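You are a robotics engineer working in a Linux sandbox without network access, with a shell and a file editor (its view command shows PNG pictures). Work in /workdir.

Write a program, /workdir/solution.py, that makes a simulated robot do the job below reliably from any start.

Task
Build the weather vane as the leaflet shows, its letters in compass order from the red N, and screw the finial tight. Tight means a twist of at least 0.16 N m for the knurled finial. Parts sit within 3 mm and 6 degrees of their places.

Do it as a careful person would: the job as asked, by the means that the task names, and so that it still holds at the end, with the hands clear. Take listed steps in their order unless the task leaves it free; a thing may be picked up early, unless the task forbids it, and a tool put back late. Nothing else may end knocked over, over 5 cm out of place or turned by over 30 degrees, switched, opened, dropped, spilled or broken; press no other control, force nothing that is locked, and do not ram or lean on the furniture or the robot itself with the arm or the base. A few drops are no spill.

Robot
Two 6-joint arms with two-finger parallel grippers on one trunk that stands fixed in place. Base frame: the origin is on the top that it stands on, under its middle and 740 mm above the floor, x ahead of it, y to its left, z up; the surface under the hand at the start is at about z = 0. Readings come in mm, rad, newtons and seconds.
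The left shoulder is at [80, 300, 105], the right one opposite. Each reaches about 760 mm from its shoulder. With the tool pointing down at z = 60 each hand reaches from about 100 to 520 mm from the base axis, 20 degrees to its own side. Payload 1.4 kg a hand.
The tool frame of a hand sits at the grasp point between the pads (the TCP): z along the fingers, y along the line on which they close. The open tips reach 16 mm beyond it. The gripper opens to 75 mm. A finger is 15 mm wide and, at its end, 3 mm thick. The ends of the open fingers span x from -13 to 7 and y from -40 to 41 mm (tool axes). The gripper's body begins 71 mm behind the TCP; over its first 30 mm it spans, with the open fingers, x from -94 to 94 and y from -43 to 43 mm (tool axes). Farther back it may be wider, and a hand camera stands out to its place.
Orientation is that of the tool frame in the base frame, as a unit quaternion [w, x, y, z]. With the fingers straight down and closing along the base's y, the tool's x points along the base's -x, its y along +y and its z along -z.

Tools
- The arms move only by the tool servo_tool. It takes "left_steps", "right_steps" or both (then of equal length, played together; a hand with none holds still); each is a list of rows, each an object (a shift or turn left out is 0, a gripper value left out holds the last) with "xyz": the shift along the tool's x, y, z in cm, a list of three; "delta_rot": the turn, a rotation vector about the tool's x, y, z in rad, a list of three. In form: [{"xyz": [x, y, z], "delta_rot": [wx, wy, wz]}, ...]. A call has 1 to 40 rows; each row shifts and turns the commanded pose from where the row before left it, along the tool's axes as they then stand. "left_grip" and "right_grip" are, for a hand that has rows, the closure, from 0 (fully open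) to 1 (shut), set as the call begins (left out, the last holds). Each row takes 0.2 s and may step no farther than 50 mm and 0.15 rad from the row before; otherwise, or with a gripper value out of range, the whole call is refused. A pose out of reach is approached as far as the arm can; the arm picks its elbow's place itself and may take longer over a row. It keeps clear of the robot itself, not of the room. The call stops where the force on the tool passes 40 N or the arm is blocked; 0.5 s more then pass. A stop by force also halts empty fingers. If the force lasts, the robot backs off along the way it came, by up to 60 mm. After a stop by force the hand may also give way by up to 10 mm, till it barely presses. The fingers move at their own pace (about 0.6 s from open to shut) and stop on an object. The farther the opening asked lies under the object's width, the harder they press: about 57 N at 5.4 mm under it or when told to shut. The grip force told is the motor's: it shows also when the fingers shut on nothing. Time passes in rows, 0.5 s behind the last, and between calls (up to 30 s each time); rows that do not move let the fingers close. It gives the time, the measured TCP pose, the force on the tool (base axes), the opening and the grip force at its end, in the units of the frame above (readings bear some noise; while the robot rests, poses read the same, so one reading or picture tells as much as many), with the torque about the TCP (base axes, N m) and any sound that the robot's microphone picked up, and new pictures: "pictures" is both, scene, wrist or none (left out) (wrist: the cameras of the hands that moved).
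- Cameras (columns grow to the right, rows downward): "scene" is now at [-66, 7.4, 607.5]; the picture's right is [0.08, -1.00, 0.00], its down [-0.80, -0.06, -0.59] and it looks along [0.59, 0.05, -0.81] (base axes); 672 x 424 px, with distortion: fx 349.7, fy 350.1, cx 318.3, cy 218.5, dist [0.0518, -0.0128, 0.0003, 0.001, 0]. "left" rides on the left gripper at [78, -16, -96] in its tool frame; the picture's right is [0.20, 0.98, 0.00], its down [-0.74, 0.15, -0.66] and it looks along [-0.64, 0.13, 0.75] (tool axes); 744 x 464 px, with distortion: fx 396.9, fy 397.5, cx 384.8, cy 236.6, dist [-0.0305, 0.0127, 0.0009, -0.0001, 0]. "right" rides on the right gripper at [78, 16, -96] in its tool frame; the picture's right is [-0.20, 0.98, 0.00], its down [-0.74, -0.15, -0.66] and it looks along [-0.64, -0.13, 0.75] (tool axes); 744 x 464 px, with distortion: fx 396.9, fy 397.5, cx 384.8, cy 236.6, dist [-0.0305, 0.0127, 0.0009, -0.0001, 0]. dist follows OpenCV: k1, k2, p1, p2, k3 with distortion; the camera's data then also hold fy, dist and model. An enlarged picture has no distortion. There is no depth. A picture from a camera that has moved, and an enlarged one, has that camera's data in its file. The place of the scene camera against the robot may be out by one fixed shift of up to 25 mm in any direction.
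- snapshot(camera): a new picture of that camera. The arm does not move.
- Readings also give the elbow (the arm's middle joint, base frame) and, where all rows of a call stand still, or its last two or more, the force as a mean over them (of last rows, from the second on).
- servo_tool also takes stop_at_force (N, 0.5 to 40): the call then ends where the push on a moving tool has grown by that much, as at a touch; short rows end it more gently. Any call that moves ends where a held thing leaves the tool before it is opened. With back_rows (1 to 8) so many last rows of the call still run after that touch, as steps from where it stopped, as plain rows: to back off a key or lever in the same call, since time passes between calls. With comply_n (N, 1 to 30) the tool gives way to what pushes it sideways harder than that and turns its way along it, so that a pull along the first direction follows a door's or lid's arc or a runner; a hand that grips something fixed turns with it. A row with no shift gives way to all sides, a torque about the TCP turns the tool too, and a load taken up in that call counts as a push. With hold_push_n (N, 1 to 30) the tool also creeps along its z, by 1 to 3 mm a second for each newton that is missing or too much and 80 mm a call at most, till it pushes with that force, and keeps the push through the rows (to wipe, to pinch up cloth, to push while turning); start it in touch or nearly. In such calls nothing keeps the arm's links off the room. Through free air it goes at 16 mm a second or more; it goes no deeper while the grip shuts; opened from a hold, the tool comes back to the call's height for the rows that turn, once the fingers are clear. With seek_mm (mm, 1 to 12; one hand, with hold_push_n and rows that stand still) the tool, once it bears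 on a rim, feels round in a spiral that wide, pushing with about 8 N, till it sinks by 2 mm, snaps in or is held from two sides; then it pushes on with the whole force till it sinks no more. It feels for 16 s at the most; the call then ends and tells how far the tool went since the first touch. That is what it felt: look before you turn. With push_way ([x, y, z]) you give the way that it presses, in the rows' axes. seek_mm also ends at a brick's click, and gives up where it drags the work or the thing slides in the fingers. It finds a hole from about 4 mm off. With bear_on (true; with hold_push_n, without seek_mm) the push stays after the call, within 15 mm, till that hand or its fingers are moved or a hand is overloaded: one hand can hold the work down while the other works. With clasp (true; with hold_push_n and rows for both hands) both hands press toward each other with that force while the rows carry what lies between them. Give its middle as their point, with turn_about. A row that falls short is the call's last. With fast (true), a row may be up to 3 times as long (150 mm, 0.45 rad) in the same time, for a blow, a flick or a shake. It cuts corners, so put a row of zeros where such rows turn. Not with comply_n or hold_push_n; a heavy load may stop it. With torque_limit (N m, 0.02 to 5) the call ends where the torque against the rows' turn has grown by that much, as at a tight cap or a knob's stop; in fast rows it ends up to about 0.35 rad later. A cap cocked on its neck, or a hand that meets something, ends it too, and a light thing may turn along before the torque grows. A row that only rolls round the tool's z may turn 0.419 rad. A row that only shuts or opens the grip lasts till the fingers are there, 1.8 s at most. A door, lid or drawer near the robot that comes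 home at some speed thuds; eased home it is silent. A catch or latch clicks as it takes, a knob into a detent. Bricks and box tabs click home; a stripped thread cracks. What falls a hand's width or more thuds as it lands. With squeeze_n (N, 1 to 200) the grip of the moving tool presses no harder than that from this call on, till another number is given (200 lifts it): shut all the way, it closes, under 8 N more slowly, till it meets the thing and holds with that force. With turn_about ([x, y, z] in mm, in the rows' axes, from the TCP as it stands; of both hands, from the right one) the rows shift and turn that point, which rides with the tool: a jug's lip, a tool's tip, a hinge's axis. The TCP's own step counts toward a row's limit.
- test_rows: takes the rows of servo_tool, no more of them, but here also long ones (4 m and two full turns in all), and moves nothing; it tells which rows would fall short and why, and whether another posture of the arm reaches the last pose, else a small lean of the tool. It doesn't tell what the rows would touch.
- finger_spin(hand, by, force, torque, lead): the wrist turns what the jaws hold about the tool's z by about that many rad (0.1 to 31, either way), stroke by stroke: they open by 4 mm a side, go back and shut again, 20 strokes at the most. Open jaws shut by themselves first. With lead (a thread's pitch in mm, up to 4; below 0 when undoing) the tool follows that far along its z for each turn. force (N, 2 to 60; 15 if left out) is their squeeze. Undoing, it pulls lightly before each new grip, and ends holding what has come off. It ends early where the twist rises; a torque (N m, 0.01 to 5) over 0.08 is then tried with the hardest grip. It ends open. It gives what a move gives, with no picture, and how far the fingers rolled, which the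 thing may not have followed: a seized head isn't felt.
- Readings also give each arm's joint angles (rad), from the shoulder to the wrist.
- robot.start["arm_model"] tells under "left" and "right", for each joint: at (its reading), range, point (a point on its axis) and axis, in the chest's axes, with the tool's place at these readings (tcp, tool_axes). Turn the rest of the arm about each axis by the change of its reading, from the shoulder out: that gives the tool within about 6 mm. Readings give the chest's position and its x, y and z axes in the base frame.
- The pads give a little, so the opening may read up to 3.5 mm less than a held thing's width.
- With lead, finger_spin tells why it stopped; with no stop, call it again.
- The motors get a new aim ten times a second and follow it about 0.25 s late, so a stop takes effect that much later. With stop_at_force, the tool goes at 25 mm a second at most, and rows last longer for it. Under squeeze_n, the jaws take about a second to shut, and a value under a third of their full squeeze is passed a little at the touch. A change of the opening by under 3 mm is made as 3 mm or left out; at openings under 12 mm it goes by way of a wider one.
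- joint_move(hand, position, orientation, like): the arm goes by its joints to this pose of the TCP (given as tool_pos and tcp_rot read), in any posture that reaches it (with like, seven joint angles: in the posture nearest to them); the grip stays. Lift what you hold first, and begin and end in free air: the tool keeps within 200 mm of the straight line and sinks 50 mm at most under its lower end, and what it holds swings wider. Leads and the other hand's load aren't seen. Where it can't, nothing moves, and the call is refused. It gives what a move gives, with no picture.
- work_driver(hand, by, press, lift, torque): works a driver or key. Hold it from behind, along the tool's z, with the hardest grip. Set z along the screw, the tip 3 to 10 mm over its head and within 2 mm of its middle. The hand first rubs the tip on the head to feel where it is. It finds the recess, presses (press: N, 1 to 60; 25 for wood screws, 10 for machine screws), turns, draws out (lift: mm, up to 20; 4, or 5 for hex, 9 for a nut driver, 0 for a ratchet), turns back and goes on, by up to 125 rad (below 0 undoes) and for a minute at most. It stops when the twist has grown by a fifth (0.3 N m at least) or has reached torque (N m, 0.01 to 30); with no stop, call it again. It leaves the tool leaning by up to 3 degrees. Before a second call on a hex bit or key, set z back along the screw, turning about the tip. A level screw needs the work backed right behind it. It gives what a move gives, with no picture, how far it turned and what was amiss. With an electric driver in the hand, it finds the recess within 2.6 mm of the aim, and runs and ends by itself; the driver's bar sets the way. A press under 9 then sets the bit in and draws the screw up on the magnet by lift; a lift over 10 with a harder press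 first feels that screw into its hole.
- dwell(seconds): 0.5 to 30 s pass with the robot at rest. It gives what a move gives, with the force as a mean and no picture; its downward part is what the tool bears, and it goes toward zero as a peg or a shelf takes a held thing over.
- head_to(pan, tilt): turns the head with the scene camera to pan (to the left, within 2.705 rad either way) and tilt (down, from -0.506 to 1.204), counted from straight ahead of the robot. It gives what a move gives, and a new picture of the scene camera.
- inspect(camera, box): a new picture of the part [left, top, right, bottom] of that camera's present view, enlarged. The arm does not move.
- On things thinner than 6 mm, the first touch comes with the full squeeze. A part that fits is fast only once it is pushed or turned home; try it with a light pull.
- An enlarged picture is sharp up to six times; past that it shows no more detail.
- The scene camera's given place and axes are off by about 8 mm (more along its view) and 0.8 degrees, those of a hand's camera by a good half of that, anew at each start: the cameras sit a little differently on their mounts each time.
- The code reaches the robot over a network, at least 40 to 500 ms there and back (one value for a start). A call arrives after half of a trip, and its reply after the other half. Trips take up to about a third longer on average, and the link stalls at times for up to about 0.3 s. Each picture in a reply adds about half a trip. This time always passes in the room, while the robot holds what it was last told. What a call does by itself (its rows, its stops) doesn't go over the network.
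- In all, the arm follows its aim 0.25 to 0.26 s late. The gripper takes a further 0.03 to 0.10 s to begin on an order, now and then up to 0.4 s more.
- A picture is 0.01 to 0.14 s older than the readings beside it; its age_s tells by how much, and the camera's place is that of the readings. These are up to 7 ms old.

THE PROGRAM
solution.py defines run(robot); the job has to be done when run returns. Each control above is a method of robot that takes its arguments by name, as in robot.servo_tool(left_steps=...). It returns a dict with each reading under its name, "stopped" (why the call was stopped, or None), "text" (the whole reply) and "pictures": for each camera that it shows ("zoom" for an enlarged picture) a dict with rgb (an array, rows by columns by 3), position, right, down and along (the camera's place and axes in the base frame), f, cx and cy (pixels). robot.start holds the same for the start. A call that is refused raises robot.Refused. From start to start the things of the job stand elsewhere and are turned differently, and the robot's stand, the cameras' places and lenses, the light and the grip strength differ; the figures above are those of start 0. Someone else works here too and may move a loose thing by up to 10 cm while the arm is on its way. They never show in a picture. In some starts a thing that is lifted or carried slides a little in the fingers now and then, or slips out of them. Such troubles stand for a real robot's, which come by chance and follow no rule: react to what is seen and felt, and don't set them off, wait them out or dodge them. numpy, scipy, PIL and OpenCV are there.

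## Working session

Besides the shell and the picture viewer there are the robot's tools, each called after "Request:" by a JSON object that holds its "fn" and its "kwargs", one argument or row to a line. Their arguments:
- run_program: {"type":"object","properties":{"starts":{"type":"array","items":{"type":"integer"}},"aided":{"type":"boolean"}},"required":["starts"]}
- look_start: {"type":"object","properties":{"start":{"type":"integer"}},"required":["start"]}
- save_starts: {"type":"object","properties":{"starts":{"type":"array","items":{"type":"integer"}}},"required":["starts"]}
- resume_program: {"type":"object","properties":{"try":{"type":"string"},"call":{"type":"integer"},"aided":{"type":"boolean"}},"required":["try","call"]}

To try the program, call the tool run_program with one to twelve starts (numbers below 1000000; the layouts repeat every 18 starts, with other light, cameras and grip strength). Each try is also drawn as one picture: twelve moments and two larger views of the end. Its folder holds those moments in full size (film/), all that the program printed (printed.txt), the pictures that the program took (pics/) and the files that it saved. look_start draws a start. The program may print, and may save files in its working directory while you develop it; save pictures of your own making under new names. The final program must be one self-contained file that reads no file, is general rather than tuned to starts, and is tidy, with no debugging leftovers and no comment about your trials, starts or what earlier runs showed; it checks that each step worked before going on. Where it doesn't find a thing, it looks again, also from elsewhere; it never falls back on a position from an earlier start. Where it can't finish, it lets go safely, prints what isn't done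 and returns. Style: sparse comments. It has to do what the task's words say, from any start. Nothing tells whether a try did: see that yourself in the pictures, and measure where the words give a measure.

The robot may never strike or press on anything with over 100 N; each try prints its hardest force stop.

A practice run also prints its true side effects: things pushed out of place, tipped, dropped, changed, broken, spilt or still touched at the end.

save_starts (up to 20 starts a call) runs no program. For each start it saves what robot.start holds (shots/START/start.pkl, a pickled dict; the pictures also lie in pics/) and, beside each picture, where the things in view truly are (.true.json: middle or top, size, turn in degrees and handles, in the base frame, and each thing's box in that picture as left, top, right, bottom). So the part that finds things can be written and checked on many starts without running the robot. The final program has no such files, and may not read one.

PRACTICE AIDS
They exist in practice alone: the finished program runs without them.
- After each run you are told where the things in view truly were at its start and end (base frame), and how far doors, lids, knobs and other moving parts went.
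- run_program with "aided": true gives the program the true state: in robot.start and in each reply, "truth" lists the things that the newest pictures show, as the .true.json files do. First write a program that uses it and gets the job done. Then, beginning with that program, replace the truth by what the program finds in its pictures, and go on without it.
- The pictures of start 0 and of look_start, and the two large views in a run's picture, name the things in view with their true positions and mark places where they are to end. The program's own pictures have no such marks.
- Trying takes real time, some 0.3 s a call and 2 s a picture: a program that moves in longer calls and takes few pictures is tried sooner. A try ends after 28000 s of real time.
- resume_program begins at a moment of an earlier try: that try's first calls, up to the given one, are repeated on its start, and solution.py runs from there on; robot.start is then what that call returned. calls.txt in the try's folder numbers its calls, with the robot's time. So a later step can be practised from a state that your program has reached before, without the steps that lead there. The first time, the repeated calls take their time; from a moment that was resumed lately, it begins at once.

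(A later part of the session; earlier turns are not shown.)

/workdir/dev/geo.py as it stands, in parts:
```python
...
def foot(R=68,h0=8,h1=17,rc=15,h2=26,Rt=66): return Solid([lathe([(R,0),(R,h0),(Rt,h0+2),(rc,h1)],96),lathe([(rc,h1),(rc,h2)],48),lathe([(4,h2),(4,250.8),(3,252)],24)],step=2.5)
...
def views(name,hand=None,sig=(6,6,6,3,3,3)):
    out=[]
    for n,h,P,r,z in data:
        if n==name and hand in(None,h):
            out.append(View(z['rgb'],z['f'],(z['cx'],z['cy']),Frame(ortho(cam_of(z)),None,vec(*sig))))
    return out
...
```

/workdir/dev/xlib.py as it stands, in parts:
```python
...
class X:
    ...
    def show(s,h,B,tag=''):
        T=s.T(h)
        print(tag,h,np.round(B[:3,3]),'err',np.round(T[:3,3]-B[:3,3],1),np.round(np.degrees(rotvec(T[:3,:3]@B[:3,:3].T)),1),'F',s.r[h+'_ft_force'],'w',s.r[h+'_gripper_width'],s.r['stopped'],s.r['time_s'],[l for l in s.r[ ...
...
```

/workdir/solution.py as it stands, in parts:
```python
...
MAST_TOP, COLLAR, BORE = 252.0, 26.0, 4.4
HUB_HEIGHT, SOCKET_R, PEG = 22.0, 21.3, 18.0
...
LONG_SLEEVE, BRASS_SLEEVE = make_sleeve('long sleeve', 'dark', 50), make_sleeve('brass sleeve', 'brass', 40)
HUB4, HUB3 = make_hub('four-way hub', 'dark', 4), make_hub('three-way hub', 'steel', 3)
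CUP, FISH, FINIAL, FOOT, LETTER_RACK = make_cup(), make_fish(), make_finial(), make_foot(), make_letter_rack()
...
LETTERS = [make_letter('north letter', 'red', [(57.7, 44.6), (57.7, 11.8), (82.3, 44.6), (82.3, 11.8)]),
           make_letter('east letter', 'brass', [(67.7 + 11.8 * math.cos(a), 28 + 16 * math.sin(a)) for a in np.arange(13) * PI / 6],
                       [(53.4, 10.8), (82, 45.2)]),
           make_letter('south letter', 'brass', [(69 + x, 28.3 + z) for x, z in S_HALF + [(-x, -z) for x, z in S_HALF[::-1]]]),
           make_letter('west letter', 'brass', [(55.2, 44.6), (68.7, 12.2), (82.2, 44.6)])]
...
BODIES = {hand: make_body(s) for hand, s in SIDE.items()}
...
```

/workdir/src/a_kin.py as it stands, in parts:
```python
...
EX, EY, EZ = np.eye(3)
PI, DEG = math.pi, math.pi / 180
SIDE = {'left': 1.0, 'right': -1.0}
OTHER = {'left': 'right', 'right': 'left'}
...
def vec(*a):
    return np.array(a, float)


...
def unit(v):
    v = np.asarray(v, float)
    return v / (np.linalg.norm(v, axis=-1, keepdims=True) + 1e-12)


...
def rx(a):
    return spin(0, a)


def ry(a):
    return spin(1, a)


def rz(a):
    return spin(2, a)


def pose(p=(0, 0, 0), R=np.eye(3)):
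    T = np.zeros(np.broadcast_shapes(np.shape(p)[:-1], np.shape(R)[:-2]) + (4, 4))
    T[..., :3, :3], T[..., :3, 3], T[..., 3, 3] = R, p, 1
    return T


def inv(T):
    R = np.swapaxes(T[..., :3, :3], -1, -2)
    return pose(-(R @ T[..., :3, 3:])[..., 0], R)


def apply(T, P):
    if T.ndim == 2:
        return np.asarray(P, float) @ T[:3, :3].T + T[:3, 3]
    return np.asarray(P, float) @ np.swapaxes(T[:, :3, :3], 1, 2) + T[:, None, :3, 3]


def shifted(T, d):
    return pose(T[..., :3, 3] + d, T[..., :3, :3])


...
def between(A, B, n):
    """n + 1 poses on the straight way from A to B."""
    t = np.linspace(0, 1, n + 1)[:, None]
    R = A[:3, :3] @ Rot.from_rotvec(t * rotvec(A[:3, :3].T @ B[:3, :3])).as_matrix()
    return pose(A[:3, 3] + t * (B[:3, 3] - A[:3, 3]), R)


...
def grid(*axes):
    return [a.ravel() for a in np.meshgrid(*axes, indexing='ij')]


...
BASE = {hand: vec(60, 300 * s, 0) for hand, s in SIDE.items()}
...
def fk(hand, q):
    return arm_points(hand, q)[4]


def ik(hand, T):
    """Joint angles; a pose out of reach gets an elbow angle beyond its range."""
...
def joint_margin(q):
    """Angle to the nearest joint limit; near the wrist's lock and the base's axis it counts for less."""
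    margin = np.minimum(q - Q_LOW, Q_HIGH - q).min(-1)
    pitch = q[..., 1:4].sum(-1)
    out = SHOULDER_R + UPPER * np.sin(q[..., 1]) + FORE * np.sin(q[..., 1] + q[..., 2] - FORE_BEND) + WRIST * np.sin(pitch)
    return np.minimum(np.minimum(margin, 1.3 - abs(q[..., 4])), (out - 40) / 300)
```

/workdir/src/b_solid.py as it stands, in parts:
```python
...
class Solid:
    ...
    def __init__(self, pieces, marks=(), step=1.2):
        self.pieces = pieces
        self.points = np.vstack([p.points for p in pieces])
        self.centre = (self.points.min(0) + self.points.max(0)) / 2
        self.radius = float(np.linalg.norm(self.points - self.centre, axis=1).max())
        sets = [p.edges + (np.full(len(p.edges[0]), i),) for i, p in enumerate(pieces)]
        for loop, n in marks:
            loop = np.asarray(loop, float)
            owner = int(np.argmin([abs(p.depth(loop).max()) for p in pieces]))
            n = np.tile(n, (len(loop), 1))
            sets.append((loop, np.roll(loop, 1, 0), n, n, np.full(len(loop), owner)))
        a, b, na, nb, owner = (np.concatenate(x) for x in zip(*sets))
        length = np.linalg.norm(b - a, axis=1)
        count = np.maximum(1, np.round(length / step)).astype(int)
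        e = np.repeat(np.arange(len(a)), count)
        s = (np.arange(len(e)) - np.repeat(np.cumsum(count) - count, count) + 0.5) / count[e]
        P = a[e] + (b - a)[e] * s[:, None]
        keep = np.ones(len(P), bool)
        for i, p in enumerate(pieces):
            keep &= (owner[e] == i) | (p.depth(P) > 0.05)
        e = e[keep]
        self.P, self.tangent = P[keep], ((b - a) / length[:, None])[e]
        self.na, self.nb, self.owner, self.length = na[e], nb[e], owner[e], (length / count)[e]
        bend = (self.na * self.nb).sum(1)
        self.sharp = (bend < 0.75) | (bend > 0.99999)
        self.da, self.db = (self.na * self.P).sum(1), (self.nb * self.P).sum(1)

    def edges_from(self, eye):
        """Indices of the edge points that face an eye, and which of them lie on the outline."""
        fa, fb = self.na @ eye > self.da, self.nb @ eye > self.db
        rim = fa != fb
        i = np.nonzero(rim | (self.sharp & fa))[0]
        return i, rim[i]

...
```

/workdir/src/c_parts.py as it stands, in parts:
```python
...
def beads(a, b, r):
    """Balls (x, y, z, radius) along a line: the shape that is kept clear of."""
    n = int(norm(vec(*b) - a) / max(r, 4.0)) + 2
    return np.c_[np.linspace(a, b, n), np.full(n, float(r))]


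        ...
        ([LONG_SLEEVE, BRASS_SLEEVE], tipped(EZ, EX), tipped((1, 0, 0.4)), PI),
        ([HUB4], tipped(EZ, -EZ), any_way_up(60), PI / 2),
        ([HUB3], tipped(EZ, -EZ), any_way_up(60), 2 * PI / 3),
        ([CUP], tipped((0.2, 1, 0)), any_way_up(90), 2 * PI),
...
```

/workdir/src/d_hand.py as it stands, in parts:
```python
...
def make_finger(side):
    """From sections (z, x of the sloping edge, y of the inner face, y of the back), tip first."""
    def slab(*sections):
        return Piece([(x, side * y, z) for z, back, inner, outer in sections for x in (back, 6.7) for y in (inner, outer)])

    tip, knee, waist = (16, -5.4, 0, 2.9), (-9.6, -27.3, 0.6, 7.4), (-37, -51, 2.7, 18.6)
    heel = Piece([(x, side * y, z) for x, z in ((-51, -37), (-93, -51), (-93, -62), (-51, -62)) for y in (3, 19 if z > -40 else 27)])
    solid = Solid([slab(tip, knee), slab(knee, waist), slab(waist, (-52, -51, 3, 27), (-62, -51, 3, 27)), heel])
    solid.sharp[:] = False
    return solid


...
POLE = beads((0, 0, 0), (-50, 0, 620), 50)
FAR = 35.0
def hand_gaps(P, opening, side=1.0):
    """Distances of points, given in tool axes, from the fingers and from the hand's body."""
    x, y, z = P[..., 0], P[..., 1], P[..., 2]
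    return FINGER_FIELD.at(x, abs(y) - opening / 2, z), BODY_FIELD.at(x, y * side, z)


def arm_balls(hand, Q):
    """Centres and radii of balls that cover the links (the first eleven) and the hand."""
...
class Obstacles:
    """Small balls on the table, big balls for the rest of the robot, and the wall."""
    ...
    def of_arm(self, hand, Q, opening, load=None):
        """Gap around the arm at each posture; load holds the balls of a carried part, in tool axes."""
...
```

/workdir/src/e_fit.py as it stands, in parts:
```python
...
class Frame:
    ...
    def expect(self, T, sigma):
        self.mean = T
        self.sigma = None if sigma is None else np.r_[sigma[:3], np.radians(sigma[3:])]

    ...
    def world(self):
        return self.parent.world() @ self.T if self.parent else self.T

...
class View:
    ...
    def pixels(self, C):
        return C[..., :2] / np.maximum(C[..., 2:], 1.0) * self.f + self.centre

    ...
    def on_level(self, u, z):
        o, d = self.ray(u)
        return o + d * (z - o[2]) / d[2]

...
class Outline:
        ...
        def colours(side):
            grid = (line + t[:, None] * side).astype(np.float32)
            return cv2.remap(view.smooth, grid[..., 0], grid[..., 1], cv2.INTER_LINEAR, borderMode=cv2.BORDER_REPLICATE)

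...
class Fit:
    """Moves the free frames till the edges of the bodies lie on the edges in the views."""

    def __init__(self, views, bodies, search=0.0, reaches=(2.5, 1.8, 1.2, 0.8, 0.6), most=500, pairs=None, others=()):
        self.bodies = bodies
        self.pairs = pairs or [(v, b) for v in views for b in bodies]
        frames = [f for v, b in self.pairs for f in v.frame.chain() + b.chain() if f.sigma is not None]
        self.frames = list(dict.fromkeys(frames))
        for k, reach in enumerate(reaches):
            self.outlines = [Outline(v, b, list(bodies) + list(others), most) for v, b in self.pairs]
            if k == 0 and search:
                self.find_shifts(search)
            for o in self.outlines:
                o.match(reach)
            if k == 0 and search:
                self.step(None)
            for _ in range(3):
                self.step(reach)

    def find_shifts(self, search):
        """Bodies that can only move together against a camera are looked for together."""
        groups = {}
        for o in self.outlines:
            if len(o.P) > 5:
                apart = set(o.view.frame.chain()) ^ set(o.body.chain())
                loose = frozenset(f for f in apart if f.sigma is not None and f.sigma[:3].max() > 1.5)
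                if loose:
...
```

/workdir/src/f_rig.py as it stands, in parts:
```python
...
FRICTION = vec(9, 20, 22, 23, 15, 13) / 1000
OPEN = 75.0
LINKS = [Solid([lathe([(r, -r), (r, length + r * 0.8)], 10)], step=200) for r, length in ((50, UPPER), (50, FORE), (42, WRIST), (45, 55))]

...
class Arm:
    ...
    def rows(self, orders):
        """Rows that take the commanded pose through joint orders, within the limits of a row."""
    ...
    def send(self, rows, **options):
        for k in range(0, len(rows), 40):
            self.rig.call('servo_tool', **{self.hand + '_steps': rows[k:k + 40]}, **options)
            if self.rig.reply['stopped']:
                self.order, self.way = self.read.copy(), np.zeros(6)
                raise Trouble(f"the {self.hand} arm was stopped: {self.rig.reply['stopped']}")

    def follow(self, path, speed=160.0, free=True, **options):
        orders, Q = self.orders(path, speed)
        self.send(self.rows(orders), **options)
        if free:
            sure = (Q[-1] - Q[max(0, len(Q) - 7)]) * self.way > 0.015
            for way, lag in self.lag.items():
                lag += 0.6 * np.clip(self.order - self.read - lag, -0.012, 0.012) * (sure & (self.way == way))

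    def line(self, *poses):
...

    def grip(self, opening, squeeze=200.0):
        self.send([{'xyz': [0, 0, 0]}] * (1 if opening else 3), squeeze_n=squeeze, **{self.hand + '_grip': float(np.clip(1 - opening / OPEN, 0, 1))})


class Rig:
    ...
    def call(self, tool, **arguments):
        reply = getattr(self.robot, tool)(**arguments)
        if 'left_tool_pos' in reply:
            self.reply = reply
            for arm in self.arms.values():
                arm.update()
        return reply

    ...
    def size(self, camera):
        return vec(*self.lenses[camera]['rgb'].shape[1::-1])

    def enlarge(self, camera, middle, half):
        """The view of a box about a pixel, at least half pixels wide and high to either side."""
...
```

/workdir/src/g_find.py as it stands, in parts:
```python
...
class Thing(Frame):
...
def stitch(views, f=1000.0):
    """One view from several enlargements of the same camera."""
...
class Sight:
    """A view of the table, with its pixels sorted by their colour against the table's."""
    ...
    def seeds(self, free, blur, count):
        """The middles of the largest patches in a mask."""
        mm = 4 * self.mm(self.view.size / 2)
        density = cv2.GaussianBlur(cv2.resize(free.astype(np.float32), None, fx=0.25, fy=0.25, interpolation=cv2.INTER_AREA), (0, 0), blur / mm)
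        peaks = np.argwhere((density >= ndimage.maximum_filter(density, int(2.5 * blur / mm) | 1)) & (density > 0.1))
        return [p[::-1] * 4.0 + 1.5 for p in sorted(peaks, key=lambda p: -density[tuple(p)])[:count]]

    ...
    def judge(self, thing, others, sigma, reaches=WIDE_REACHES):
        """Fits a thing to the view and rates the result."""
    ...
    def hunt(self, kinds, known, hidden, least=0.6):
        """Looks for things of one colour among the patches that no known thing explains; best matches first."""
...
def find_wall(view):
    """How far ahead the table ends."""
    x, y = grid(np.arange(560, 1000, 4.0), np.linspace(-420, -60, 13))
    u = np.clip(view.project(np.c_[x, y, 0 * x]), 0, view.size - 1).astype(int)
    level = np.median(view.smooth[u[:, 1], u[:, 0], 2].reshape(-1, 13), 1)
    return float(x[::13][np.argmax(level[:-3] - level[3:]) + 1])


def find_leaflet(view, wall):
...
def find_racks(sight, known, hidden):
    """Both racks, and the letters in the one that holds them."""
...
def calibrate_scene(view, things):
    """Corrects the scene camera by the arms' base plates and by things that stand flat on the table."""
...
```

View /tmp/m.png

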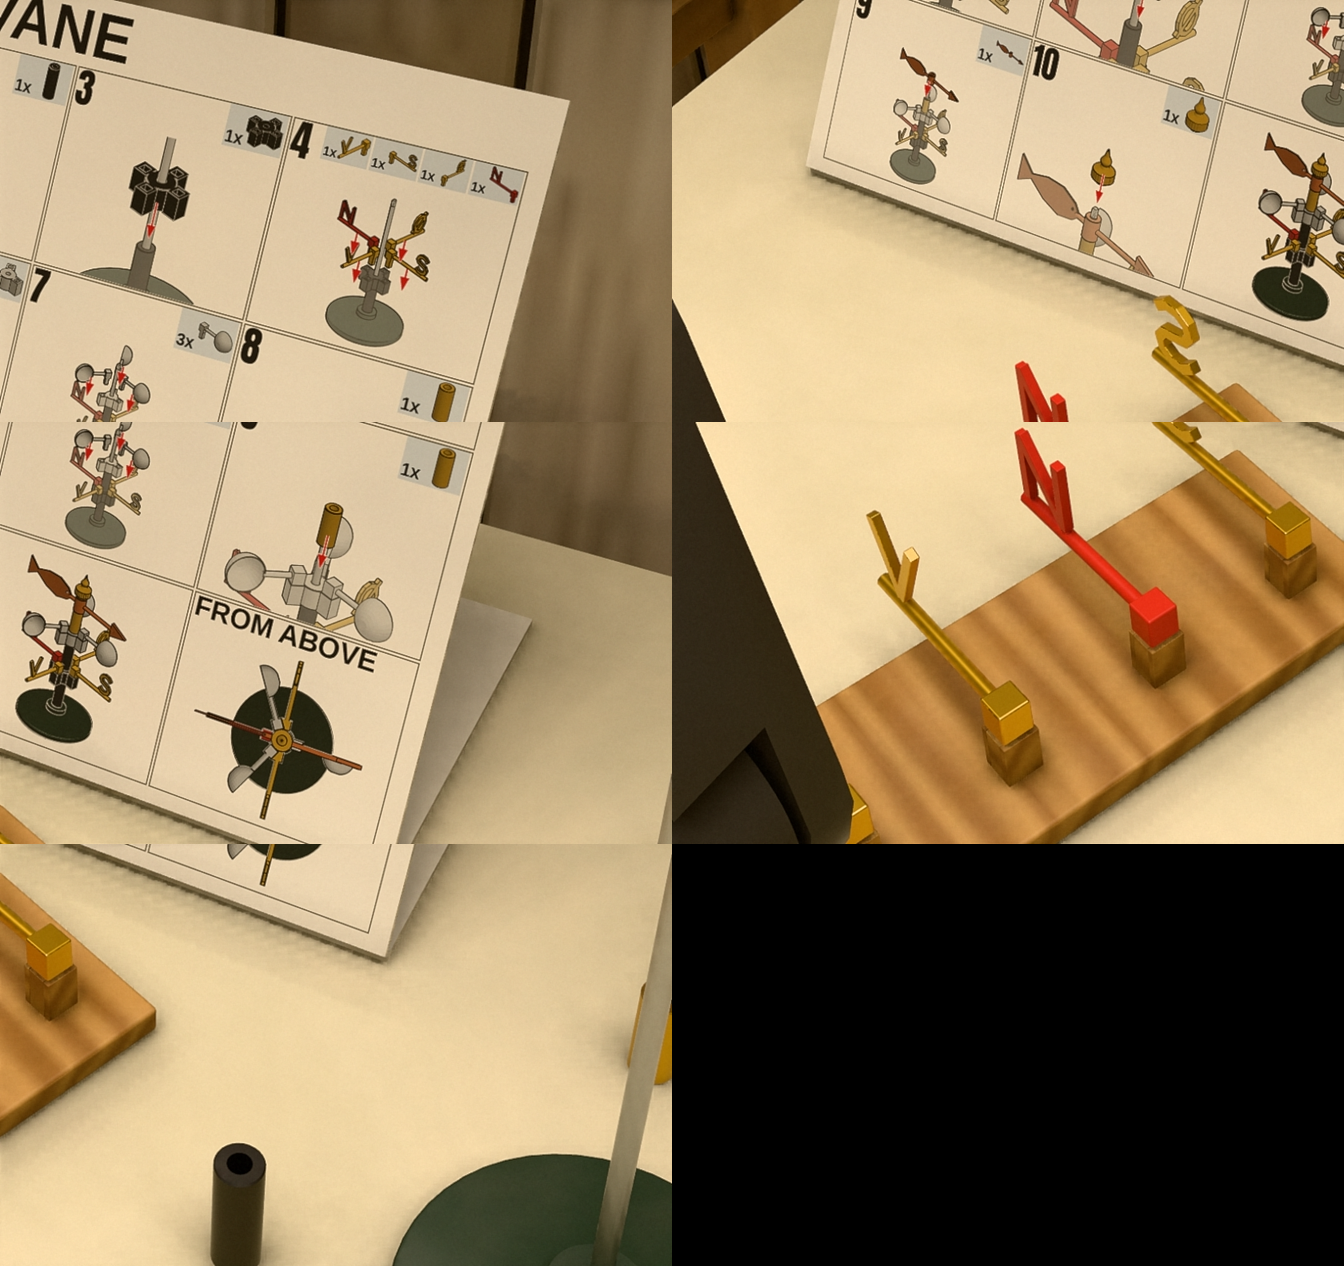

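```bash
cd /workdir && cat dev/e3.py dev/g1.py dev/g2.py | head -90; python3 -c "
import pickle
d=pickle.load(open('runs/006_start4/views.pkl','rb')); print(type(d),len(d)); k=list(d)[0] if isinstance(d,dict) else 0; x=d[k]; print(k,type(x), [type(y) for y in x] if not isinstance(x,dict) else x.keys())"
```

```text
def run(robot):
    x=X(robot)
    home={h:fk(h,vec(1.2*SIDE[h],-0.3,1.6,1.3,0,0)) for h in SIDE}
    x.go('right',home['right'])
    jobs={'left':[('N',[358,162,44],42),('S',[418,183,44],42),('W',[297,141,44],42),('E',[237,120,44],42),('sleeve',[415,-17,25],32),('hub3',[327,-46,11],32),('cup',[207,-56,9],42),('foot',[516,-132,15],75),('top',[516,-132,240],20)],
      'right':[('brass',[253,-213,20],28),('hub4',[379,-200,11],34),('fish',[453,-452,16],80),('cup',[263,-431,9],42),('finial',[172,-302,14],25),('top',[516,-132,240],20),('foot',[516,-132,15],75)]}
    data=[]
    for h in SIDE:
        for name,P,half in jobs[h]:
            opts=[(-50,0,120),(50,0,120),(0,25,125),(-40,20,125),(40,20,125)]
            if name=='top': opts=[(0,50,0),(0,70,1)]
            if name=='foot': opts=[(0,35,125)]
            n=0
            for daz,lean,zt in opts:
                if name=='top':
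                    b=np.array(P)-base_of(h); az=math.atan2(b[1],b[0]); T=pose(np.array(P)-rz(az)@vec(70,0,-45+zt*30),tool_rot(az,D(lean)))
                else: T=look_pose(h,P,D(daz),D(lean),zt)
                if joint_margin(ik(h,T))<0.05 or n>=3: continue
                n+=1
                x.go(h,T,pictures='wrist'); pic=x.r['pictures'][h]
                z=zoom_at(x,h,pic,np.array(P,float),half*1.15)
                data.append((name,h,P,x.r,z['pictures']['zoom']))
                cv2.imwrite(f'v_{name}_{h}_{n}.png',z['pictures']['zoom']['rgb'][:,:,::-1])
        x.go(h,home[h])
    pickle.dump(data,open('views.pkl','wb'))
exec(open('/workdir/dev/geo.py').read())
ims=[]
def job(name,build,par,T,hand=None,**fixed):
    V=views(name,hand); t=time.time(); print(name,end=' ')
    B=tune(build,par,V,T,fixed=fixed,steps=(0.4,0.15,0.05))
    for v in V: o=v.frame.offset(); print('    ',o[:3],np.degrees(o[3:]))
    ims.append(draw(V[0],[B]))
job('sleeve',sleeve,dict(r=9,b=4.5),pose((415,-17,0)),h=50)
job('brass',sleeve,dict(r=9,b=4.5),pose((253,-213,0)),h=40)
job('hub4',hub,dict(R=14.5,rc=21.2,w=14.6,hole=9,b=4.5,hs=22),pose((379,-200,0),rz(D(179))),n=4)
job('hub3',hub,dict(R=14.5,rc=21.2,w=14.6,hole=9,b=4.5,hs=22),pose(vec(327,-46,0)-rz(D(56))@vec(4,0,0),rz(D(56))),n=3)
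mont(ims,2)
exec(open('/workdir/dev/geo.py').read())
def rect(v,T,x0,x1,z0,z1,k=8,g=5):
    xs=np.arange(x0,x1,1/k); zs=np.arange(z1,z0,-1/k); X_,Z=np.meshgrid(xs,zs)
    u=v.project(apply(T,np.c_[X_.ravel(),0*X_.ravel(),Z.ravel()])).astype(np.float32).reshape(*X_.shape,2)
    im=cv2.remap(v.rgb[:,:,::-1],u[...,0],u[...,1],cv2.INTER_CUBIC); im=(255*(im/255.)**0.75).astype(np.uint8); o=im.copy()
    for x in range(int(np.ceil(x0/g))*g,x1,g):
        cv2.line(o,(int((x-x0)*k),0),(int((x-x0)*k),9999),(255,0,0),1)
        if x%(2*g)==0: cv2.putText(im,str(x),(int((x-x0)*k),12),0,0.4,(255,0,0)); cv2.putText(o,str(x),(int((x-x0)*k),12),0,0.4,(255,0,0))
    for z in range(int(np.ceil(z0/g))*g,z1,g):
        cv2.line(o,(0,int((z1-z)*k)),(9999,int((z1-z)*k)),(255,0,0),1)
        if z%(2*g)==0: cv2.putText(im,str(z),(0,int((z1-z)*k)),0,0.4,(255,0,0)); cv2.putText(o,str(z),(0,int((z1-z)*k)),0,0.4,(255,0,0))
    return cv2.addWeighted(im,0.65,o,0.35,0)
if __name__=='__main__':
  for R in (65,68):
    V=views('foot'); T=pose((516,-132,0))
    for v in V: Fit([v],[Frame(T,solid=foot(R=R,h0=8,Rt=R-2,h1=20,h2=28,rc=15))],search=20,reaches=(8,6,4,3,2))
    B=tune(foot,dict(R=R,h0=8,h1=20,rc=15,h2=28,Rt=R-2),V,T,steps=(2,1,0.4,0.15))
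    for v in V: o=v.frame.offset(); print('    ',o[:3],np.degrees(o[3:]))
    ims.append(draw(V[0],[B]))
  R=rz(D(7))@ry(math.pi/2); T=pose(vec(172,-302,14)-R@vec(0,0,21),R)
  V,B=job('finial',finial,dict(rb=7.5,hb=4.5,z0=5.5,z1=16.5,z2=20.5,rn=3.5,z3=22,rk=6.2,z4=27,z5=34,r5=2.7,b=4.1),T,show=2,H=42,R=14,c=0.5,rt=0.9,steps=(0.5,0.2,0.1))
  e=apply(inv(T),V[0].frame.world()[:3,3]); a=math.atan2(e[1],e[0])
  ims.append(rect(V[0],T@pose(R=rz(a+math.pi/2)),-20,20,-4,45,k=9))
  mont(ims,2,sc=0.8)
<class 'list'> 40
0 <class 'tuple'> [<class 'str'>, <class 'str'>, <class 'list'>, <class 'dict'>, <class 'dict'>]
```

```bash
cd /workdir && cat dev/e5.py dev/e6.py; cat runs/008_start6/printed.txt | head -40; cat runs/009_start6/printed.txt | head -30; cat runs/014_start28/printed.txt | head
```

```text
def run(robot):
    x=X(robot); rng=np.random.default_rng(0)
    log=[]; M={h:vec(SIDE[h],1,1,1,SIDE[h],SIDE[h]) for h in SIDE}
    def both(Q):
        a={h+'_steps':x.rows([x.cmd[h]]+[fk(h,q*M[h]) for q in Q]) for h in SIDE}
        x.r=robot.servo_tool(**a)
        for h in SIDE:
            q=Q[-1]*M[h]; x.cmd[h]=fk(h,q)
            log.append((h,tag,q,qread(x.r,h),x.T(h),x.r[h+'_ft_force'],x.r[h+'_wrist_torque']))
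    thr=vec(9,20,-22,23,15,13)/1000
    for k,(r,z,lean) in enumerate([(400,270,50),(420,110,45)]):
        T=pose(base_of('left')+rz(1.0)@vec(r,0,z),tool_rot(1.2,D(lean))); q0=ik('left',T)
        for h in SIDE: x.go(h,fk(h,q0*M[h]))
        for name in ['a1.3','a1.7','a2.2','b1.2','b1.5','c','d']:
            tag=(k,name)
            for i in range(8):
                q=q0+rng.uniform(-4,4,6)/1000
                if name[0]=='a':
                    s=float(name[1:]); Q=[q+thr*s*a*(-1)**n for n,a in enumerate(np.linspace(1,0.45,14))]+[q]
                elif name[0]=='b':
                    s=float(name[1:]); Q=[q+thr*s*a*(-1)**(n//2) for n,a in enumerate(np.linspace(1,0.5,20))]+[q]
                elif name=='c':
                    u=thr*2.2; Q=[q+u*a for a in [0.5,1,1,1,0.7,0.4,0.2,0]]
                else:
                    T1=fk('left',q); Q=[ik('left',shifted(T1,EZ*a)) for a in [15,30,30,30,25,20,15,10,5,0]]
                both(Q)
    pickle.dump(log,open('log.pkl','wb'))
def run(robot):
    x=X(robot)
    a={}
    for h in SIDE:
        q0=ik(h,x.cmd[h]); q1=vec(q0[0],-0.35,1.7,1.25,0,0); q2=vec(1.55*SIDE[h],-0.35,1.7,1.25,0,0)
        P=[fk(h,q0+(q1-q0)*t) for t in np.linspace(0,1,12)]+[fk(h,q1+(q2-q1)*t) for t in np.linspace(0,1,14)[1:]]
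        a[h+'_steps']=x.rows(P)
    r=robot.servo_tool(**a)
    full=robot.head_to(pan=0.0,tilt=0.95)
    tiles=[robot.inspect(camera='scene',box=[x0,y0,x0+232,y0+146])['pictures']['zoom'] for y0 in (0,139,278) for x0 in (0,220,440)]
    wr=[robot.snapshot(camera=h)['pictures'][h] for h in SIDE]
    pickle.dump((robot.start,r,full,tiles,wr),open('survey.pkl','wb'))
Traceback (most recent call last):
  File "solution.py", line 212, in run
    both(Q)
    ~~~~^^^
  File "solution.py", line 192, in both
    x.r=robot.servo_tool(**a)
        ~~~~~~~~~~~~~~~~^^^^^
Refused: row 2 steps farther than a row can; nothing moved
left lag [ -4.   0.   5. -15. -12.   8.] [ 0. -1.  1. -1. -1.  1.]
left lag [  4.  17. -22.  16.  -0.   5.] [ 1.  1. -1.  1. -1.  1.] 13.7
right lag [ -1.  -3.   5. -16.   7.  -5.] [ 0. -1.  1. -1.  1. -1.]
right lag [ -9.  23. -35.  26.  -3.  -4.] [-1.  1. -1.  1.  1. -1.] 27.6
[  0.         142.55209416] [672.         410.48793107] [4 3]
```

```bash
cd /workdir && python3 - <<'E'
import re
def sub(path,a,b,n=1):
    s=open(path).read(); assert a in s,(path,a); open(path,'w').write(s.replace(a,b,n))
# Fit: loose frames
sub('src/e_fit.py','''    def __init__(self, views, bodies, search=0.0, reaches=(2.5, 1.8, 1.2, 0.8, 0.6), most=500, pairs=None, others=()):
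        self.bodies = bodies
        self.pairs = pairs or [(v, b) for v in views for b in bodies]
''','''    def __init__(self, views, bodies, search=0.0, reaches=(2.5, 1.8, 1.2, 0.8, 0.6), most=500, pairs=None, others=(), loose=None):
        self.before = {frame: frame.T for frame in loose or {}}
        for frame in self.before:
            frame.expect(frame.T, loose[frame])
        self.pairs = pairs or [(v, b) for v in views for b in bodies]
''')
sub('src/e_fit.py','''                self.step(reach)

''','''                self.step(reach)
        for frame in self.before:
            frame.expect(frame.T, None)

    def undo(self):
        for frame, T in self.before.items():
            frame.T = T

''')
sub('src/b_solid.py','''        fa, fb = self.na @ eye > self.da, self.nb @ eye > self.db
        rim = fa != fb
        i = np.nonzero(rim | (self.sharp & fa))[0]''','''        fa, fb = self.na @ eye > self.da, self.nb @ eye > self.db
        rim = fa != fb
        i = np.nonzero((rim | (self.sharp & fa)) & self.exact)[0]''')
sub('src/b_solid.py','''        self.da, self.db =''','''        self.exact = np.ones(len(e), bool)
        self.da, self.db =''')
sub('src/d_hand.py','''    solid.sharp[:] = False
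''','''    solid.sharp[:], solid.exact = False, solid.P[:, 2] > -30
''')
sub('src/f_rig.py','''    def grip(self, opening''','''    def come(self, T, way_in, speed=45.0):
        """Arrives at T along the vector way_in, after a side step that gives each joint's friction a known sense."""
        path = ik(self.hand, between(shifted(T, -way_in), T, 4))
        moves = path[-1] - path[0]
        sense = np.where(abs(moves) > 0.003, np.sign(moves), vec(1, 1, 1, -1, 1, 1))
        self.follow([path[0] - sense * np.maximum(0, SIDE_STEP - abs(moves)), *path], speed, learn=1.0)

    def sync(self):
        """Makes the commanded pose a known one."""
        T = fk(self.hand, self.order)
        x, y, z, w = Rot.from_matrix(T[:3, :3]).as_quat().tolist()
        self.rig.call('joint_move', hand=self.hand, position=T[:3, 3].tolist(), orientation=[w, x, y, z],
                      like=[float(a) for a in self.rig.reply[self.hand + '_joint angles']])

    def load(self):
        return None if self.held is None else np.c_[apply(self.held.T, self.held.kind.balls[:, :3]), self.held.kind.balls[:, 3]]

    def balls(self, Q=None):
        centres, radii = arm_balls(self.hand, self.q[None] if Q is None else Q)
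        return np.c_[centres.reshape(-1, 3), np.tile(radii, len(centres))]

    def grip(self, opening''')
sub('src/f_rig.py','''    def follow(self, path, speed=160.0, free=True, **options):
        orders, Q = self.orders(path, speed)
        self.send(self.rows(orders), **options)
        if free:
            sure = (Q[-1] - Q[max(0, len(Q) - 7)]) * self.way > 0.015
            for way, lag in self.lag.items():
                lag += 0.6 * np.clip(self.order - self.read - lag, -0.012, 0.012) * (sure & (self.way == way))
''','''    def follow(self, path, speed=160.0, learn=0.0, **options):
        """With learn, so much of how far the joints then trail their orders is taken for friction from now on."""
        orders, Q = self.orders(path, speed)
        self.send(self.rows(orders), **options)
        sure = abs(Q - Q[-1]).max(0) > 0.006
        note('move', self.hand, (self.read - Q[-1]) * 1000, (self.order - self.read) * 1000, self.way, fk(self.hand, self.read)[:3, 3] - fk(self.hand, Q[-1])[:3, 3])  #dbg
        for way, lag in self.lag.items():
            lag += learn * np.clip(self.order - self.read - lag, -0.015, 0.015) * (sure & (self.way == way))
''')
sub('src/f_rig.py','''OPEN = 75.0
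''','''SIDE_STEP = vec(10, 12, 14, 20, 20, 20) / 1000
OPEN = 75.0
''')
E
cat > src/i_plan.py <<'E'


# ---------------------------------------------------------------- choosing grasps

PLAY, BACK, LIFT = 5.5, 36.0, 40.0


class Grasps:
    """Tool poses on a part, from families (pinched point, closing axes, width, depth in the fingers, step, cost)."""

    def __init__(self, kind, families, symmetries=(np.eye(4),)):
        poses, widths, costs = [], [], []
        P = kind.solid.P[::len(kind.solid.P) // 350 + 1]
        for point, axes, width, depth, step, cost in families:
            frames = np.array([np.c_[np.cross(y, z), y, z] for y in axes for z in [unit(np.cross(y, EX + 1e-6 * EZ))]])
            R = (frames[:, None, None] @ ry(np.arange(0, 360, step) * DEG)[:, None] @ rz(vec(0, PI))).reshape(-1, 3, 3)
            T = pose(point - R @ vec(-2, 0, depth), R)
            local = apply(inv(T), P)
            gaps = [hand_gaps(local, width + 2.4)[0] + 2] + [g for back in (0, 12, 25) for g in hand_gaps(local + (0, 0, back), width + 2 * PLAY)]
            T = T[np.min(gaps, (0, 2)) > 2]
            poses.append(T)
            widths += [width] * len(T)
            costs += [cost] * len(T)
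        self.T, self.width, self.cost, self.symmetries = np.concatenate(poses), np.array(widths), np.array(costs), np.array(symmetries)


def turns(n):
    return pose(R=rz(np.arange(n) * 2 * PI / n))


GRASPS = {}


def grasps_of(kind):
    if kind not in GRASPS:
        round_rod = [rx(a) @ EY for a in np.arange(0, 180, 10) * DEG]
        if kind in (LONG_SLEEVE, BRASS_SLEEVE):
            h = kind.solid.points[:, 2].max()
            grasps = Grasps(kind, [((0, 0, h - 6), [EY], 18, 9, 3, 0), ((0, 0, h - 16), [EY], 18, 9, 6, 1)],
                            [*turns(24), *(turns(24) @ pose((0, 0, h), rx(PI)))])
        elif kind in (HUB3, HUB4):
            families = [((23, 0, 14), [EY], 14.6, 10, 3, 0)] + [((0, 0, 14), [EY], 57.2, 10, 5, 1)] * (kind is HUB4)
            grasps = Grasps(kind, families, turns(round(2 * PI / kind.period)))
        elif kind is FINIAL:
            grasps = Grasps(kind, [((0, 0, 11.5), [EY], 28, 9, 5, 0)], turns(24))
        elif kind is FISH:
            grasps = Grasps(kind, [((0, 0, 15), [EY], 20, 9, 5, 0)] + [((x, 0, 13), round_rod, 6, 10, 15, x / 10) for x in (26, 45)])
        else:
            places = (18, 25) if kind is CUP else (20, 30, 39)
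            grasps = Grasps(kind, [((x, 0, 7), round_rod, 6, 10.5, 15, 0) for x in places] + [((0, 0, 9), [EY], 12.5, 11, 10, 0)])
        GRASPS[kind] = grasps
    return GRASPS[kind]


def backed(T, distance):
    return T @ pose((0, 0, -distance))


def reach_cost(arm, poses):
    """For each candidate (last axis of a stack of poses), what it costs to come near the joints' limits."""
    Q = ik(arm.hand, np.asarray(poses))
    margin = joint_margin(Q - arm.error(Q)).min(0)
    return np.where(margin > 0.09, 60 * np.maximum(0, 0.35 - margin) ** 2, np.inf)


def room_cost(arm, poses, opening, obstacles):
    """For each candidate, what it costs to come near other things."""
    gap = np.full(len(opening), FAR)
    for T in poses:
        live = gap > 0.5
        gap[live] = np.minimum(gap[live], obstacles.of_arm(arm.hand, ik(arm.hand, T[live]), opening[live]))
    return np.where(gap > 0.5, 12 * np.exp(-gap / 3.5) + 2 * np.exp(-gap / 15), np.inf)


def cheapest(bound, rest):
    """Index and cost of the best candidate, given a cheap share of the cost and a function for the rest."""
    order, best = np.argsort(bound, axis=None), (None, np.inf)
    for k in range(0, np.isfinite(bound).sum(), 60):
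        chunk = order[k:k + 60]
        if bound.flat[chunk[0]] + 0.2 + k / 250 >= best[1]:
            break
        cost = bound.flat[chunk] + rest(*np.unravel_index(chunk, bound.shape))
        if cost.min() < best[1]:
            best = np.unravel_index(chunk[cost.argmin()], bound.shape), cost.min()
    return best


def pick_costs(arm, kind, T, obstacles, allowed=True):
    """For each grasp of a part at pose T, the cost of its best variant and that variant's symmetry."""
    grasps = grasps_of(kind)
    tool = (T @ grasps.symmetries)[:, None] @ grasps.T
    cost = np.where((tool[..., 2, 2] < 0.2) & allowed, grasps.cost, np.inf)
    live = np.isfinite(cost)
    poses = np.array([tool[live], backed(tool[live], BACK), shifted(tool[live], LIFT * EZ)])
    cost[live] += reach_cost(arm, poses)
    live = np.isfinite(cost)
    poses = [tool[live], backed(tool[live], BACK / 2), backed(tool[live], BACK), shifted(tool[live], LIFT * EZ)]
    cost[live] += room_cost(arm, poses, np.broadcast_to(grasps.width, cost.shape)[live] + 2 * PLAY, obstacles)
    return cost.min(0), grasps.symmetries[cost.argmin(0)]


class Site:
    """Where a part goes: its seat on a host, and how far above that it begins to engage."""

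    def __init__(self, host, seat, entry, slides=False):
        self.host, self.seat, self.entry, self.slides = host, seat, entry, slides

    def goal(self, height=0.0):
        return self.host.world() @ shifted(self.seat, height * EZ)


class Plan:
    def __init__(self, arm=None, part=None, symmetry=None, grasp=None, width=0.0, site=None, height=0.0, cost=np.inf):
        self.arm, self.part, self.symmetry, self.grasp, self.width = arm, part, symmetry, grasp, width
        self.site, self.height, self.cost = site, height, cost


def release_heights(arm, tool, opening, site, obstacles):
    """How far above its seat each grasp has to let go of a part that slides down the mast, and what the way costs."""
    heights, costs = np.full(len(tool), np.inf), np.full(len(tool), np.inf)
    live = np.ones(len(tool), bool)
    worst = np.zeros(len(tool))
    for height in [site.entry + 25, *np.linspace(site.entry - 12, 0, int(site.entry / 14) + 1)]:
        T = shifted(tool[live], height * EZ)
        worst[live] = np.maximum(worst[live], room_cost(arm, [T, backed(T, BACK)], opening[live], obstacles) + reach_cost(arm, [T, backed(T, BACK)]))
        cost = worst + 0.04 * height + 0.0008 * height ** 2 + (np.inf if height > site.entry else 0)
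        heights, costs = np.where(cost < costs, height, heights), np.minimum(cost, costs)
        live &= np.isfinite(worst)
    return heights, costs


def place_plan(arm, G, width, first, sites, obstacles):
    """The best of some grasps G, which cost first so far, at the best of some sites."""
    tool = np.array([site.goal() for site in sites])[:, None] @ G
    site = sites[0]
    above = shifted(tool, (site.entry + 25) * EZ)
    bound = first + reach_cost(arm, [above] if site.slides else [above, tool, backed(tool, BACK)])
    heights = np.zeros(bound.shape)

    def rest(s, g):
        T, opening = tool[s, g], width[g] + 2 * PLAY
        if site.slides:
            heights[s, g], cost = release_heights(arm, T, opening, site, obstacles)
            return cost
        return room_cost(arm, [T, backed(T, BACK / 2), backed(T, BACK), above[s, g]], opening, obstacles)

    best, cost = cheapest(bound, rest)
    if best is None:
        return Plan(), None
    s, g = best
    return Plan(arm, None, None, G[g], width[g], sites[s], heights[s, g], cost), g


def plan_transfer(bench, part, sites, picks=None):
    """The best way for either arm to take a part straight to one of some sites."""
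    best, grasps = Plan(), grasps_of(part.kind)
    for arm in bench.rig.arms.values():
        obstacles = bench.obstacles(arm, part, alone=True)
        costs, symmetries = pick_costs(arm, part.kind, part.world(), obstacles)
        live = np.nonzero(costs < best.cost)[0]
        if len(live):
            plan, g = place_plan(arm, grasps.T[live], grasps.width[live], costs[live], sites, obstacles)
            if plan.cost < best.cost:
                best, plan.part, plan.symmetry = plan, part, symmetries[live[g]]
    return best
E
cat > src/h_bench.py <<'E'


# ---------------------------------------------------------------- what is known about the table

PARK = {hand: vec(1.75 * s, 0.1, 1.15, 1.35, 0, 0) for hand, s in SIDE.items()}
BASES = np.vstack([POLE[:2]] + [beads(BASE[hand] + (0, s * y, 0), BASE[hand] + (0, s * y, z), r)
                                for hand, s in SIDE.items() for y, z, r in ((-70, 1, 48), (0, 160, 62), (60, 260, 70))])
FAMILIES = [HUB4, LONG_SLEEVE, LONG_SLEEVE], [FISH], [FINIAL, BRASS_SLEEVE], [HUB3, CUP, CUP, CUP]


class Bench:
    def __init__(self, rig):
        self.rig, self.things, self.foot, self.wall = rig, [], None, 700.0

    def obstacles(self, arm, without=None, alone=False):
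        """What an arm has to keep clear of; alone takes the other arm to be out of the way."""
        other = self.rig.arms[OTHER[arm.hand]]
        big = [POLE, beads(BASE[other.hand], BASE[other.hand] + 130 * EZ, 62)] + [other.balls()] * (not alone)
        return Obstacles(np.vstack([t.balls() for t in self.things if t not in (without, arm.held)]), np.vstack(big), self.wall)

    def table_view(self):
        rig = self.rig
        u = np.clip(rig.pixels('scene', np.array([(x, y, 0) for x in (50, 730) for y in (-560, 560)])), 0, rig.size('scene'))
        low, high = u.min(0), u.max(0)
        half = rig.size('scene') / 2 * rig.lenses['scene']['f'] / 1100
        counts = np.ceil((high - low - 12) / (2 * half - 12)).astype(int)
        return stitch([rig.enlarge('scene', vec(x, y), half) for x, y in zip(*grid(*map(np.linspace, low + half, high - half, counts)))])

    def survey(self):
        whole = self.rig.enlarge('scene', vec(0, 0), self.rig.size('scene'))
        view = self.table_view()
        sight = Sight(view, 760)
        self.foot = Thing(FOOT, pose(view.on_level(sight.seeds(sight.colours['green'] & (sight.table > 0), 30, 1)[0], 12) * (1, 1, 0)))
        Fit([view], [self.foot], search=20, reaches=WIDE_REACHES, loose={self.foot: (30, 30, 20, 1.2, 1.2, 1)})
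        calibrate_scene(view, [self.foot])
        self.wall = find_wall(whole)
        sight = Sight(view, self.wall)
        self.things = [self.foot, find_leaflet(whole, self.wall)]
        self.things += find_racks(sight, self.things, BASES)
        for kinds in FAMILIES:
            self.things += sight.hunt(kinds, self.things, BASES)
        calibrate_scene(view, [t for t in self.things if t is self.foot or t.kind in (HUB3, HUB4, LONG_SLEEVE, BRASS_SLEEVE, LETTER_RACK, CUP_RACK) and t.T[2, 2] > 0.999 and t.quality > 0.7])
        for thing in self.things[2:]:
            if thing.T[2, 2] < 0.999 or thing.kind in LETTERS:
                sight.judge(thing, self.things, (5, 5, 2, 3, 3, 3), (3, 2, 1.4, 1))
        show('survey', [view], self.things)  #dbg
E
cat > dev/p1.py <<'E'
exec(open('/workdir/dev/vis.py').read())
KINDS={k.name:k for k in [LONG_SLEEVE,BRASS_SLEEVE,HUB4,HUB3,CUP,FISH,FINIAL,FOOT,LETTER_RACK,CUP_RACK,LEAFLET]+LETTERS}
class FA:
    def __init__(s,h): s.hand=h; s.held=None
    def error(s,q): return 0*q
    def balls(s): return np.zeros((0,4))
class FR: arms={h:FA(h) for h in SIDE}
def load(k):
    wall,cam,L=pickle.load(open(f'sv/found{k}.pkl','rb')); b=Bench(FR); b.wall=wall
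    b.things=[Thing(KINDS[n],T) for n,T,q in L]; b.foot=b.things[0]; return b
def desc(p):
    if p.arm is None: return 'NONE'
    T=p.part.world()@p.symmetry@p.grasp; U=p.site.goal(p.height)@p.grasp
    f=lambda T:f"lean {math.degrees(math.acos(-T[2,2])):.0f} q {np.round(ik(p.arm.hand,T),1)}"
    return f"{p.arm.hand[0]} c {p.cost:.1f} w {p.width:.0f} h {p.height:.0f} | {f(T)} | {f(U)}"
if __name__=='__main__':
  for k in map(int,sys.argv[1:]):
    b=load(k); print(k,b.foot.T[:3,3]); z=COLLAR; done=[]
    for kind in (LONG_SLEEVE,HUB4,'L',LONG_SLEEVE,HUB3,'C',BRASS_SLEEVE,FISH,FINIAL):
        if kind in 'LC' if isinstance(kind,str) else False:
            hub=done[-1]; n=4 if kind=='L' else 3
            for j,kk in enumerate(LETTERS if kind=='L' else [CUP]*3):
                c=[t for t in b.things if t.kind is kk and t.parent is None]
                if not c: continue
                t0=time.time(); part=c[0]; res=[]
                for S in turns(12):
                    p=plan_transfer(b,part,[Site(hub,S@pose((SOCKET_R,0,HUB_HEIGHT)),PEG)]); res.append(p)
                print('  ',kk.name,f'{time.time()-t0:.1f}s',' '.join(f'{p.cost:.0f}' for p in res),desc(min(res,key=lambda p:p.cost)))
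                b.things.remove(part)
            continue
        c=[t for t in b.things if t.kind is kind and t.parent is None]
        seat=z; z+=kind.solid.points[:,2].max() if kind is not FISH else 26
        if not c:
            part=Thing(kind,pose((0,0,seat))); part.parent=b.foot; b.things.append(part); done.append(part); continue
        t0=time.time()
        p=min((plan_transfer(b,part,[Site(b.foot,S@pose((0,0,seat)),MAST_TOP-seat,True) for S in turns(24)]) for part in c),key=lambda p:p.cost)
        print('  ',kind.name,f'{time.time()-t0:.1f}s',desc(p))
        part=p.part or c[0]; part.parent=b.foot; part.T=pose((0,0,seat)); done.append(part)
E
python3 dev/p1.py 4
```

```text
4 [ 518.29 -132.36   -0.03]
   long sleeve 1.1s r c 7.4 w 18 h 0 | lean 60 q [ 0.6  0.2  2.3 -0.4 -0.2 -0.1] | lean 60 q [ 0.5  0.3  2.1 -0.2  0.4  0.3]
   four-way hub 0.1s r c 22.1 w 57 h 68 | lean 50 q [ 0.5 -0.1  2.6 -0.2  0.4  0.3] | lean 50 q [0.5 0.2 1.6 0.5 0.4 0.3]
   north letter 0.6s inf inf 10 11 1 1 inf inf inf inf inf inf l c 1.5 w 6 h 0 | lean 47 q [-0.2 -0.1  2.4  0.3  0.7  0.9] | lean 45 q [-0.7  0.7  1.1  0.6  0.3  0.3]
   east letter 0.7s 7 2 2 2 1 1 inf 11 inf inf inf inf l c 1.2 w 6 h 0 | lean 47 q [-0.6 -0.6  2.7  0.3  0.4  0.5] | lean 45 q [-0.7  0.7  1.1  0.6  0.3  0.3]
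   south letter 0.6s inf 4 2 2 1 1 13 inf inf inf inf inf l c 1.4 w 6 h 0 | lean 47 q [-0.1  0.2  2.1  0.4  0.7  1. ] | lean 45 q [-0.7  0.7  1.1  0.6  0.3  0.3]
   west letter 0.6s 18 4 2 2 1 1 6 5 inf inf inf inf l c 1.3 w 6 h 0 | lean 48 q [-0.3 -0.3  2.6  0.3  0.6  0.7] | lean 45 q [-0.7  0.7  1.1  0.6  0.3  0.3]
   long sleeve 0.4s r c 3.1 w 18 h 13 | lean 54 q [ 0.1 -0.2  2.5  0.4 -0.9 -1. ] | lean 54 q [ 0.3  0.2  1.8  0.3 -0.2 -0.1]
   three-way hub 0.0s NONE
   wind cup 0.2s inf inf inf 8 7 5 12 inf inf inf inf inf r c 5.0 w 6 h 0 | lean 3 q [-0.7  0.   2.2  0.9  0.   1.1] | lean 90 q [ 0.1  0.2  2.4 -1.1 -0.6  1.6]
   wind cup 0.1s inf inf inf inf 8 7 10 inf inf inf inf inf r c 7.5 w 6 h 0 | lean 20 q [ 0.1  0.8  1.1  0.9  0.1 -1. ] | lean 71 q [ 0.2  0.   2.2 -0.2 -0.5  1.3]
   wind cup 0.2s 10 7 5 7 6 4 11 inf inf inf inf inf r c 4.4 w 6 h 0 | lean 3 q [0.9 0.3 1.9 0.9 0.  0.5] | lean 90 q [ 0.1  0.2  2.4 -1.1 -0.6  1.6]
   brass sleeve 0.4s r c 2.4 w 18 h 0 | lean 51 q [ 1.  -0.4  2.6  0.7  0.9  1.3] | lean 51 q [0.4 0.2 1.5 0.6 0.1 0.1]
   fish pointer 0.1s NONE
   finial 0.0s r c 13.3 w 28 h 4 | lean 29 q [0.2 0.1 2.4 1.2 0.2 0.2] | lean 65 q [ 0.3  0.   1.7  0.3 -0.2 -0.1]
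```

```bash
cd /workdir && cat > /tmp/t.py <<'E'
import sys; sys.argv=['x']
exec(open('/workdir/dev/p1.py').read())
b=load(4)
for kind in (HUB4,HUB3,FISH,FINIAL,CUP,LETTERS[0],LONG_SLEEVE):
    g=grasps_of(kind); print(kind.name,np.unique(g.width,return_counts=True))
    part=[t for t in b.things if t.kind is kind][0]; print(part.T[:3,3],part.T[:3,2])
    for arm in FR.arms.values():
        c,_=pick_costs(arm,kind,part.T,b.obstacles(arm,part,True)); print('  ',arm.hand,np.isfinite(c).sum(),c.min())
E
python3 /tmp/t.py
```

```text
four-way hub (array([14.6, 57.2]), array([116, 144]))
[ 378.63 -199.     -0.12] [-0.  0.  1.]
   left 12 4.395364460135774
   right 61 2.0548535815316784
three-way hub (array([14.6]), array([117]))
[326.09 -48.95  20.15] [-0.01 -0.01 -1.  ]
   left 4 11.35638265481137
   right 6 10.750344047177036
fish pointer (array([ 6, 20]), array([753,  83]))
[ 462.29 -451.2    26.86] [-0.07 -0.02 -1.  ]
   left 0 inf
   right 24 4.664584415375333
finial (array([28]), array([144]))
[ 151.9  -303.47   13.3 ] [0.99 0.12 0.  ]
   left 0 inf
   right 6 11.834323013124987
wind cup (array([ 6. , 12.5]), array([274,  54]))
[ 249.3  -464.09    5.18] [ 0.96 -0.29  0.01]
   left 0 inf
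   right 21 4.1371200869547975
north letter (array([ 6. , 12.5]), array([977,  57]))
[373.69 123.71  29.22] [-0.06  0.02  1.  ]
   left 56 0.7470691850978981
   right 26 1.2065843340018207
long sleeve (array([18]), array([360]))
[414.41 -16.91   0.  ] [0. 0. 1.]
   left 122 0.1944887348859599
   right 132 0.1944887348859599
```

```bash
cd /workdir && sed -i 's/(\[HUB4\], tipped(EZ, -EZ)/([HUB4], tipped(EZ)/; s/(\[HUB3\], tipped(EZ, -EZ)/([HUB3], tipped(EZ)/' src/c_parts.py && cat > /tmp/t.py <<'E'
import sys; sys.argv=['x']
exec(open('/workdir/dev/p1.py').read())
b=load(4); kind=HUB4; g=grasps_of(kind); part=[t for t in b.things if t.kind is kind][0]; arm=FR.arms['right']; ob=b.obstacles(arm,part,True)
c,S=pick_costs(arm,kind,part.T,ob)
sites=[Site(b.foot,S@pose((0,0,76)),MAST_TOP-76,True) for S in turns(24)]
for i in range(len(c)):
    z=g.T[i,:3,2]; 
    if g.width[i]<20 and z[2]<0 and g.T[i,2,0]<0 and z[0]<-0.5 and z[2]<-0.4:
        p,_=place_plan(arm,g.T[i:i+1],g.width[i:i+1],np.zeros(1),sites,ob)
        print(round(math.degrees(math.acos(-z[2]))),c[i],p.cost,p.height,apply(g.T[i],BODIES['right'].points)[:,2].min())
E
python3 /tmp/t.py
```

```text
33 4.205938026200081 inf 0.0 45.90275620349988
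36 4.386426667789566 inf 0.0 39.07098046880466
39 7.3622075545200625 inf 0.0 32.17048691930695
42 inf inf 0.0 25.220189328178478
45 inf 7.297386333911161 54.66666666666667 18.239137978007268
48 inf 4.681838602198463 0.0 11.246467445297188
51 inf 1.4393617801766987 0.0 3.6232716402922556
54 inf 0.7724131498256948 0.0 -4.631026097075708
57 inf 0.7724131498256948 0.0 -12.834257486938341
60 inf 0.7724131498256948 0.0 -20.963938042255606
63 inf 0.7724131498256948 0.0 -28.997784873712632
66 inf 0.7724131498256948 0.0 -36.91377776557019
```

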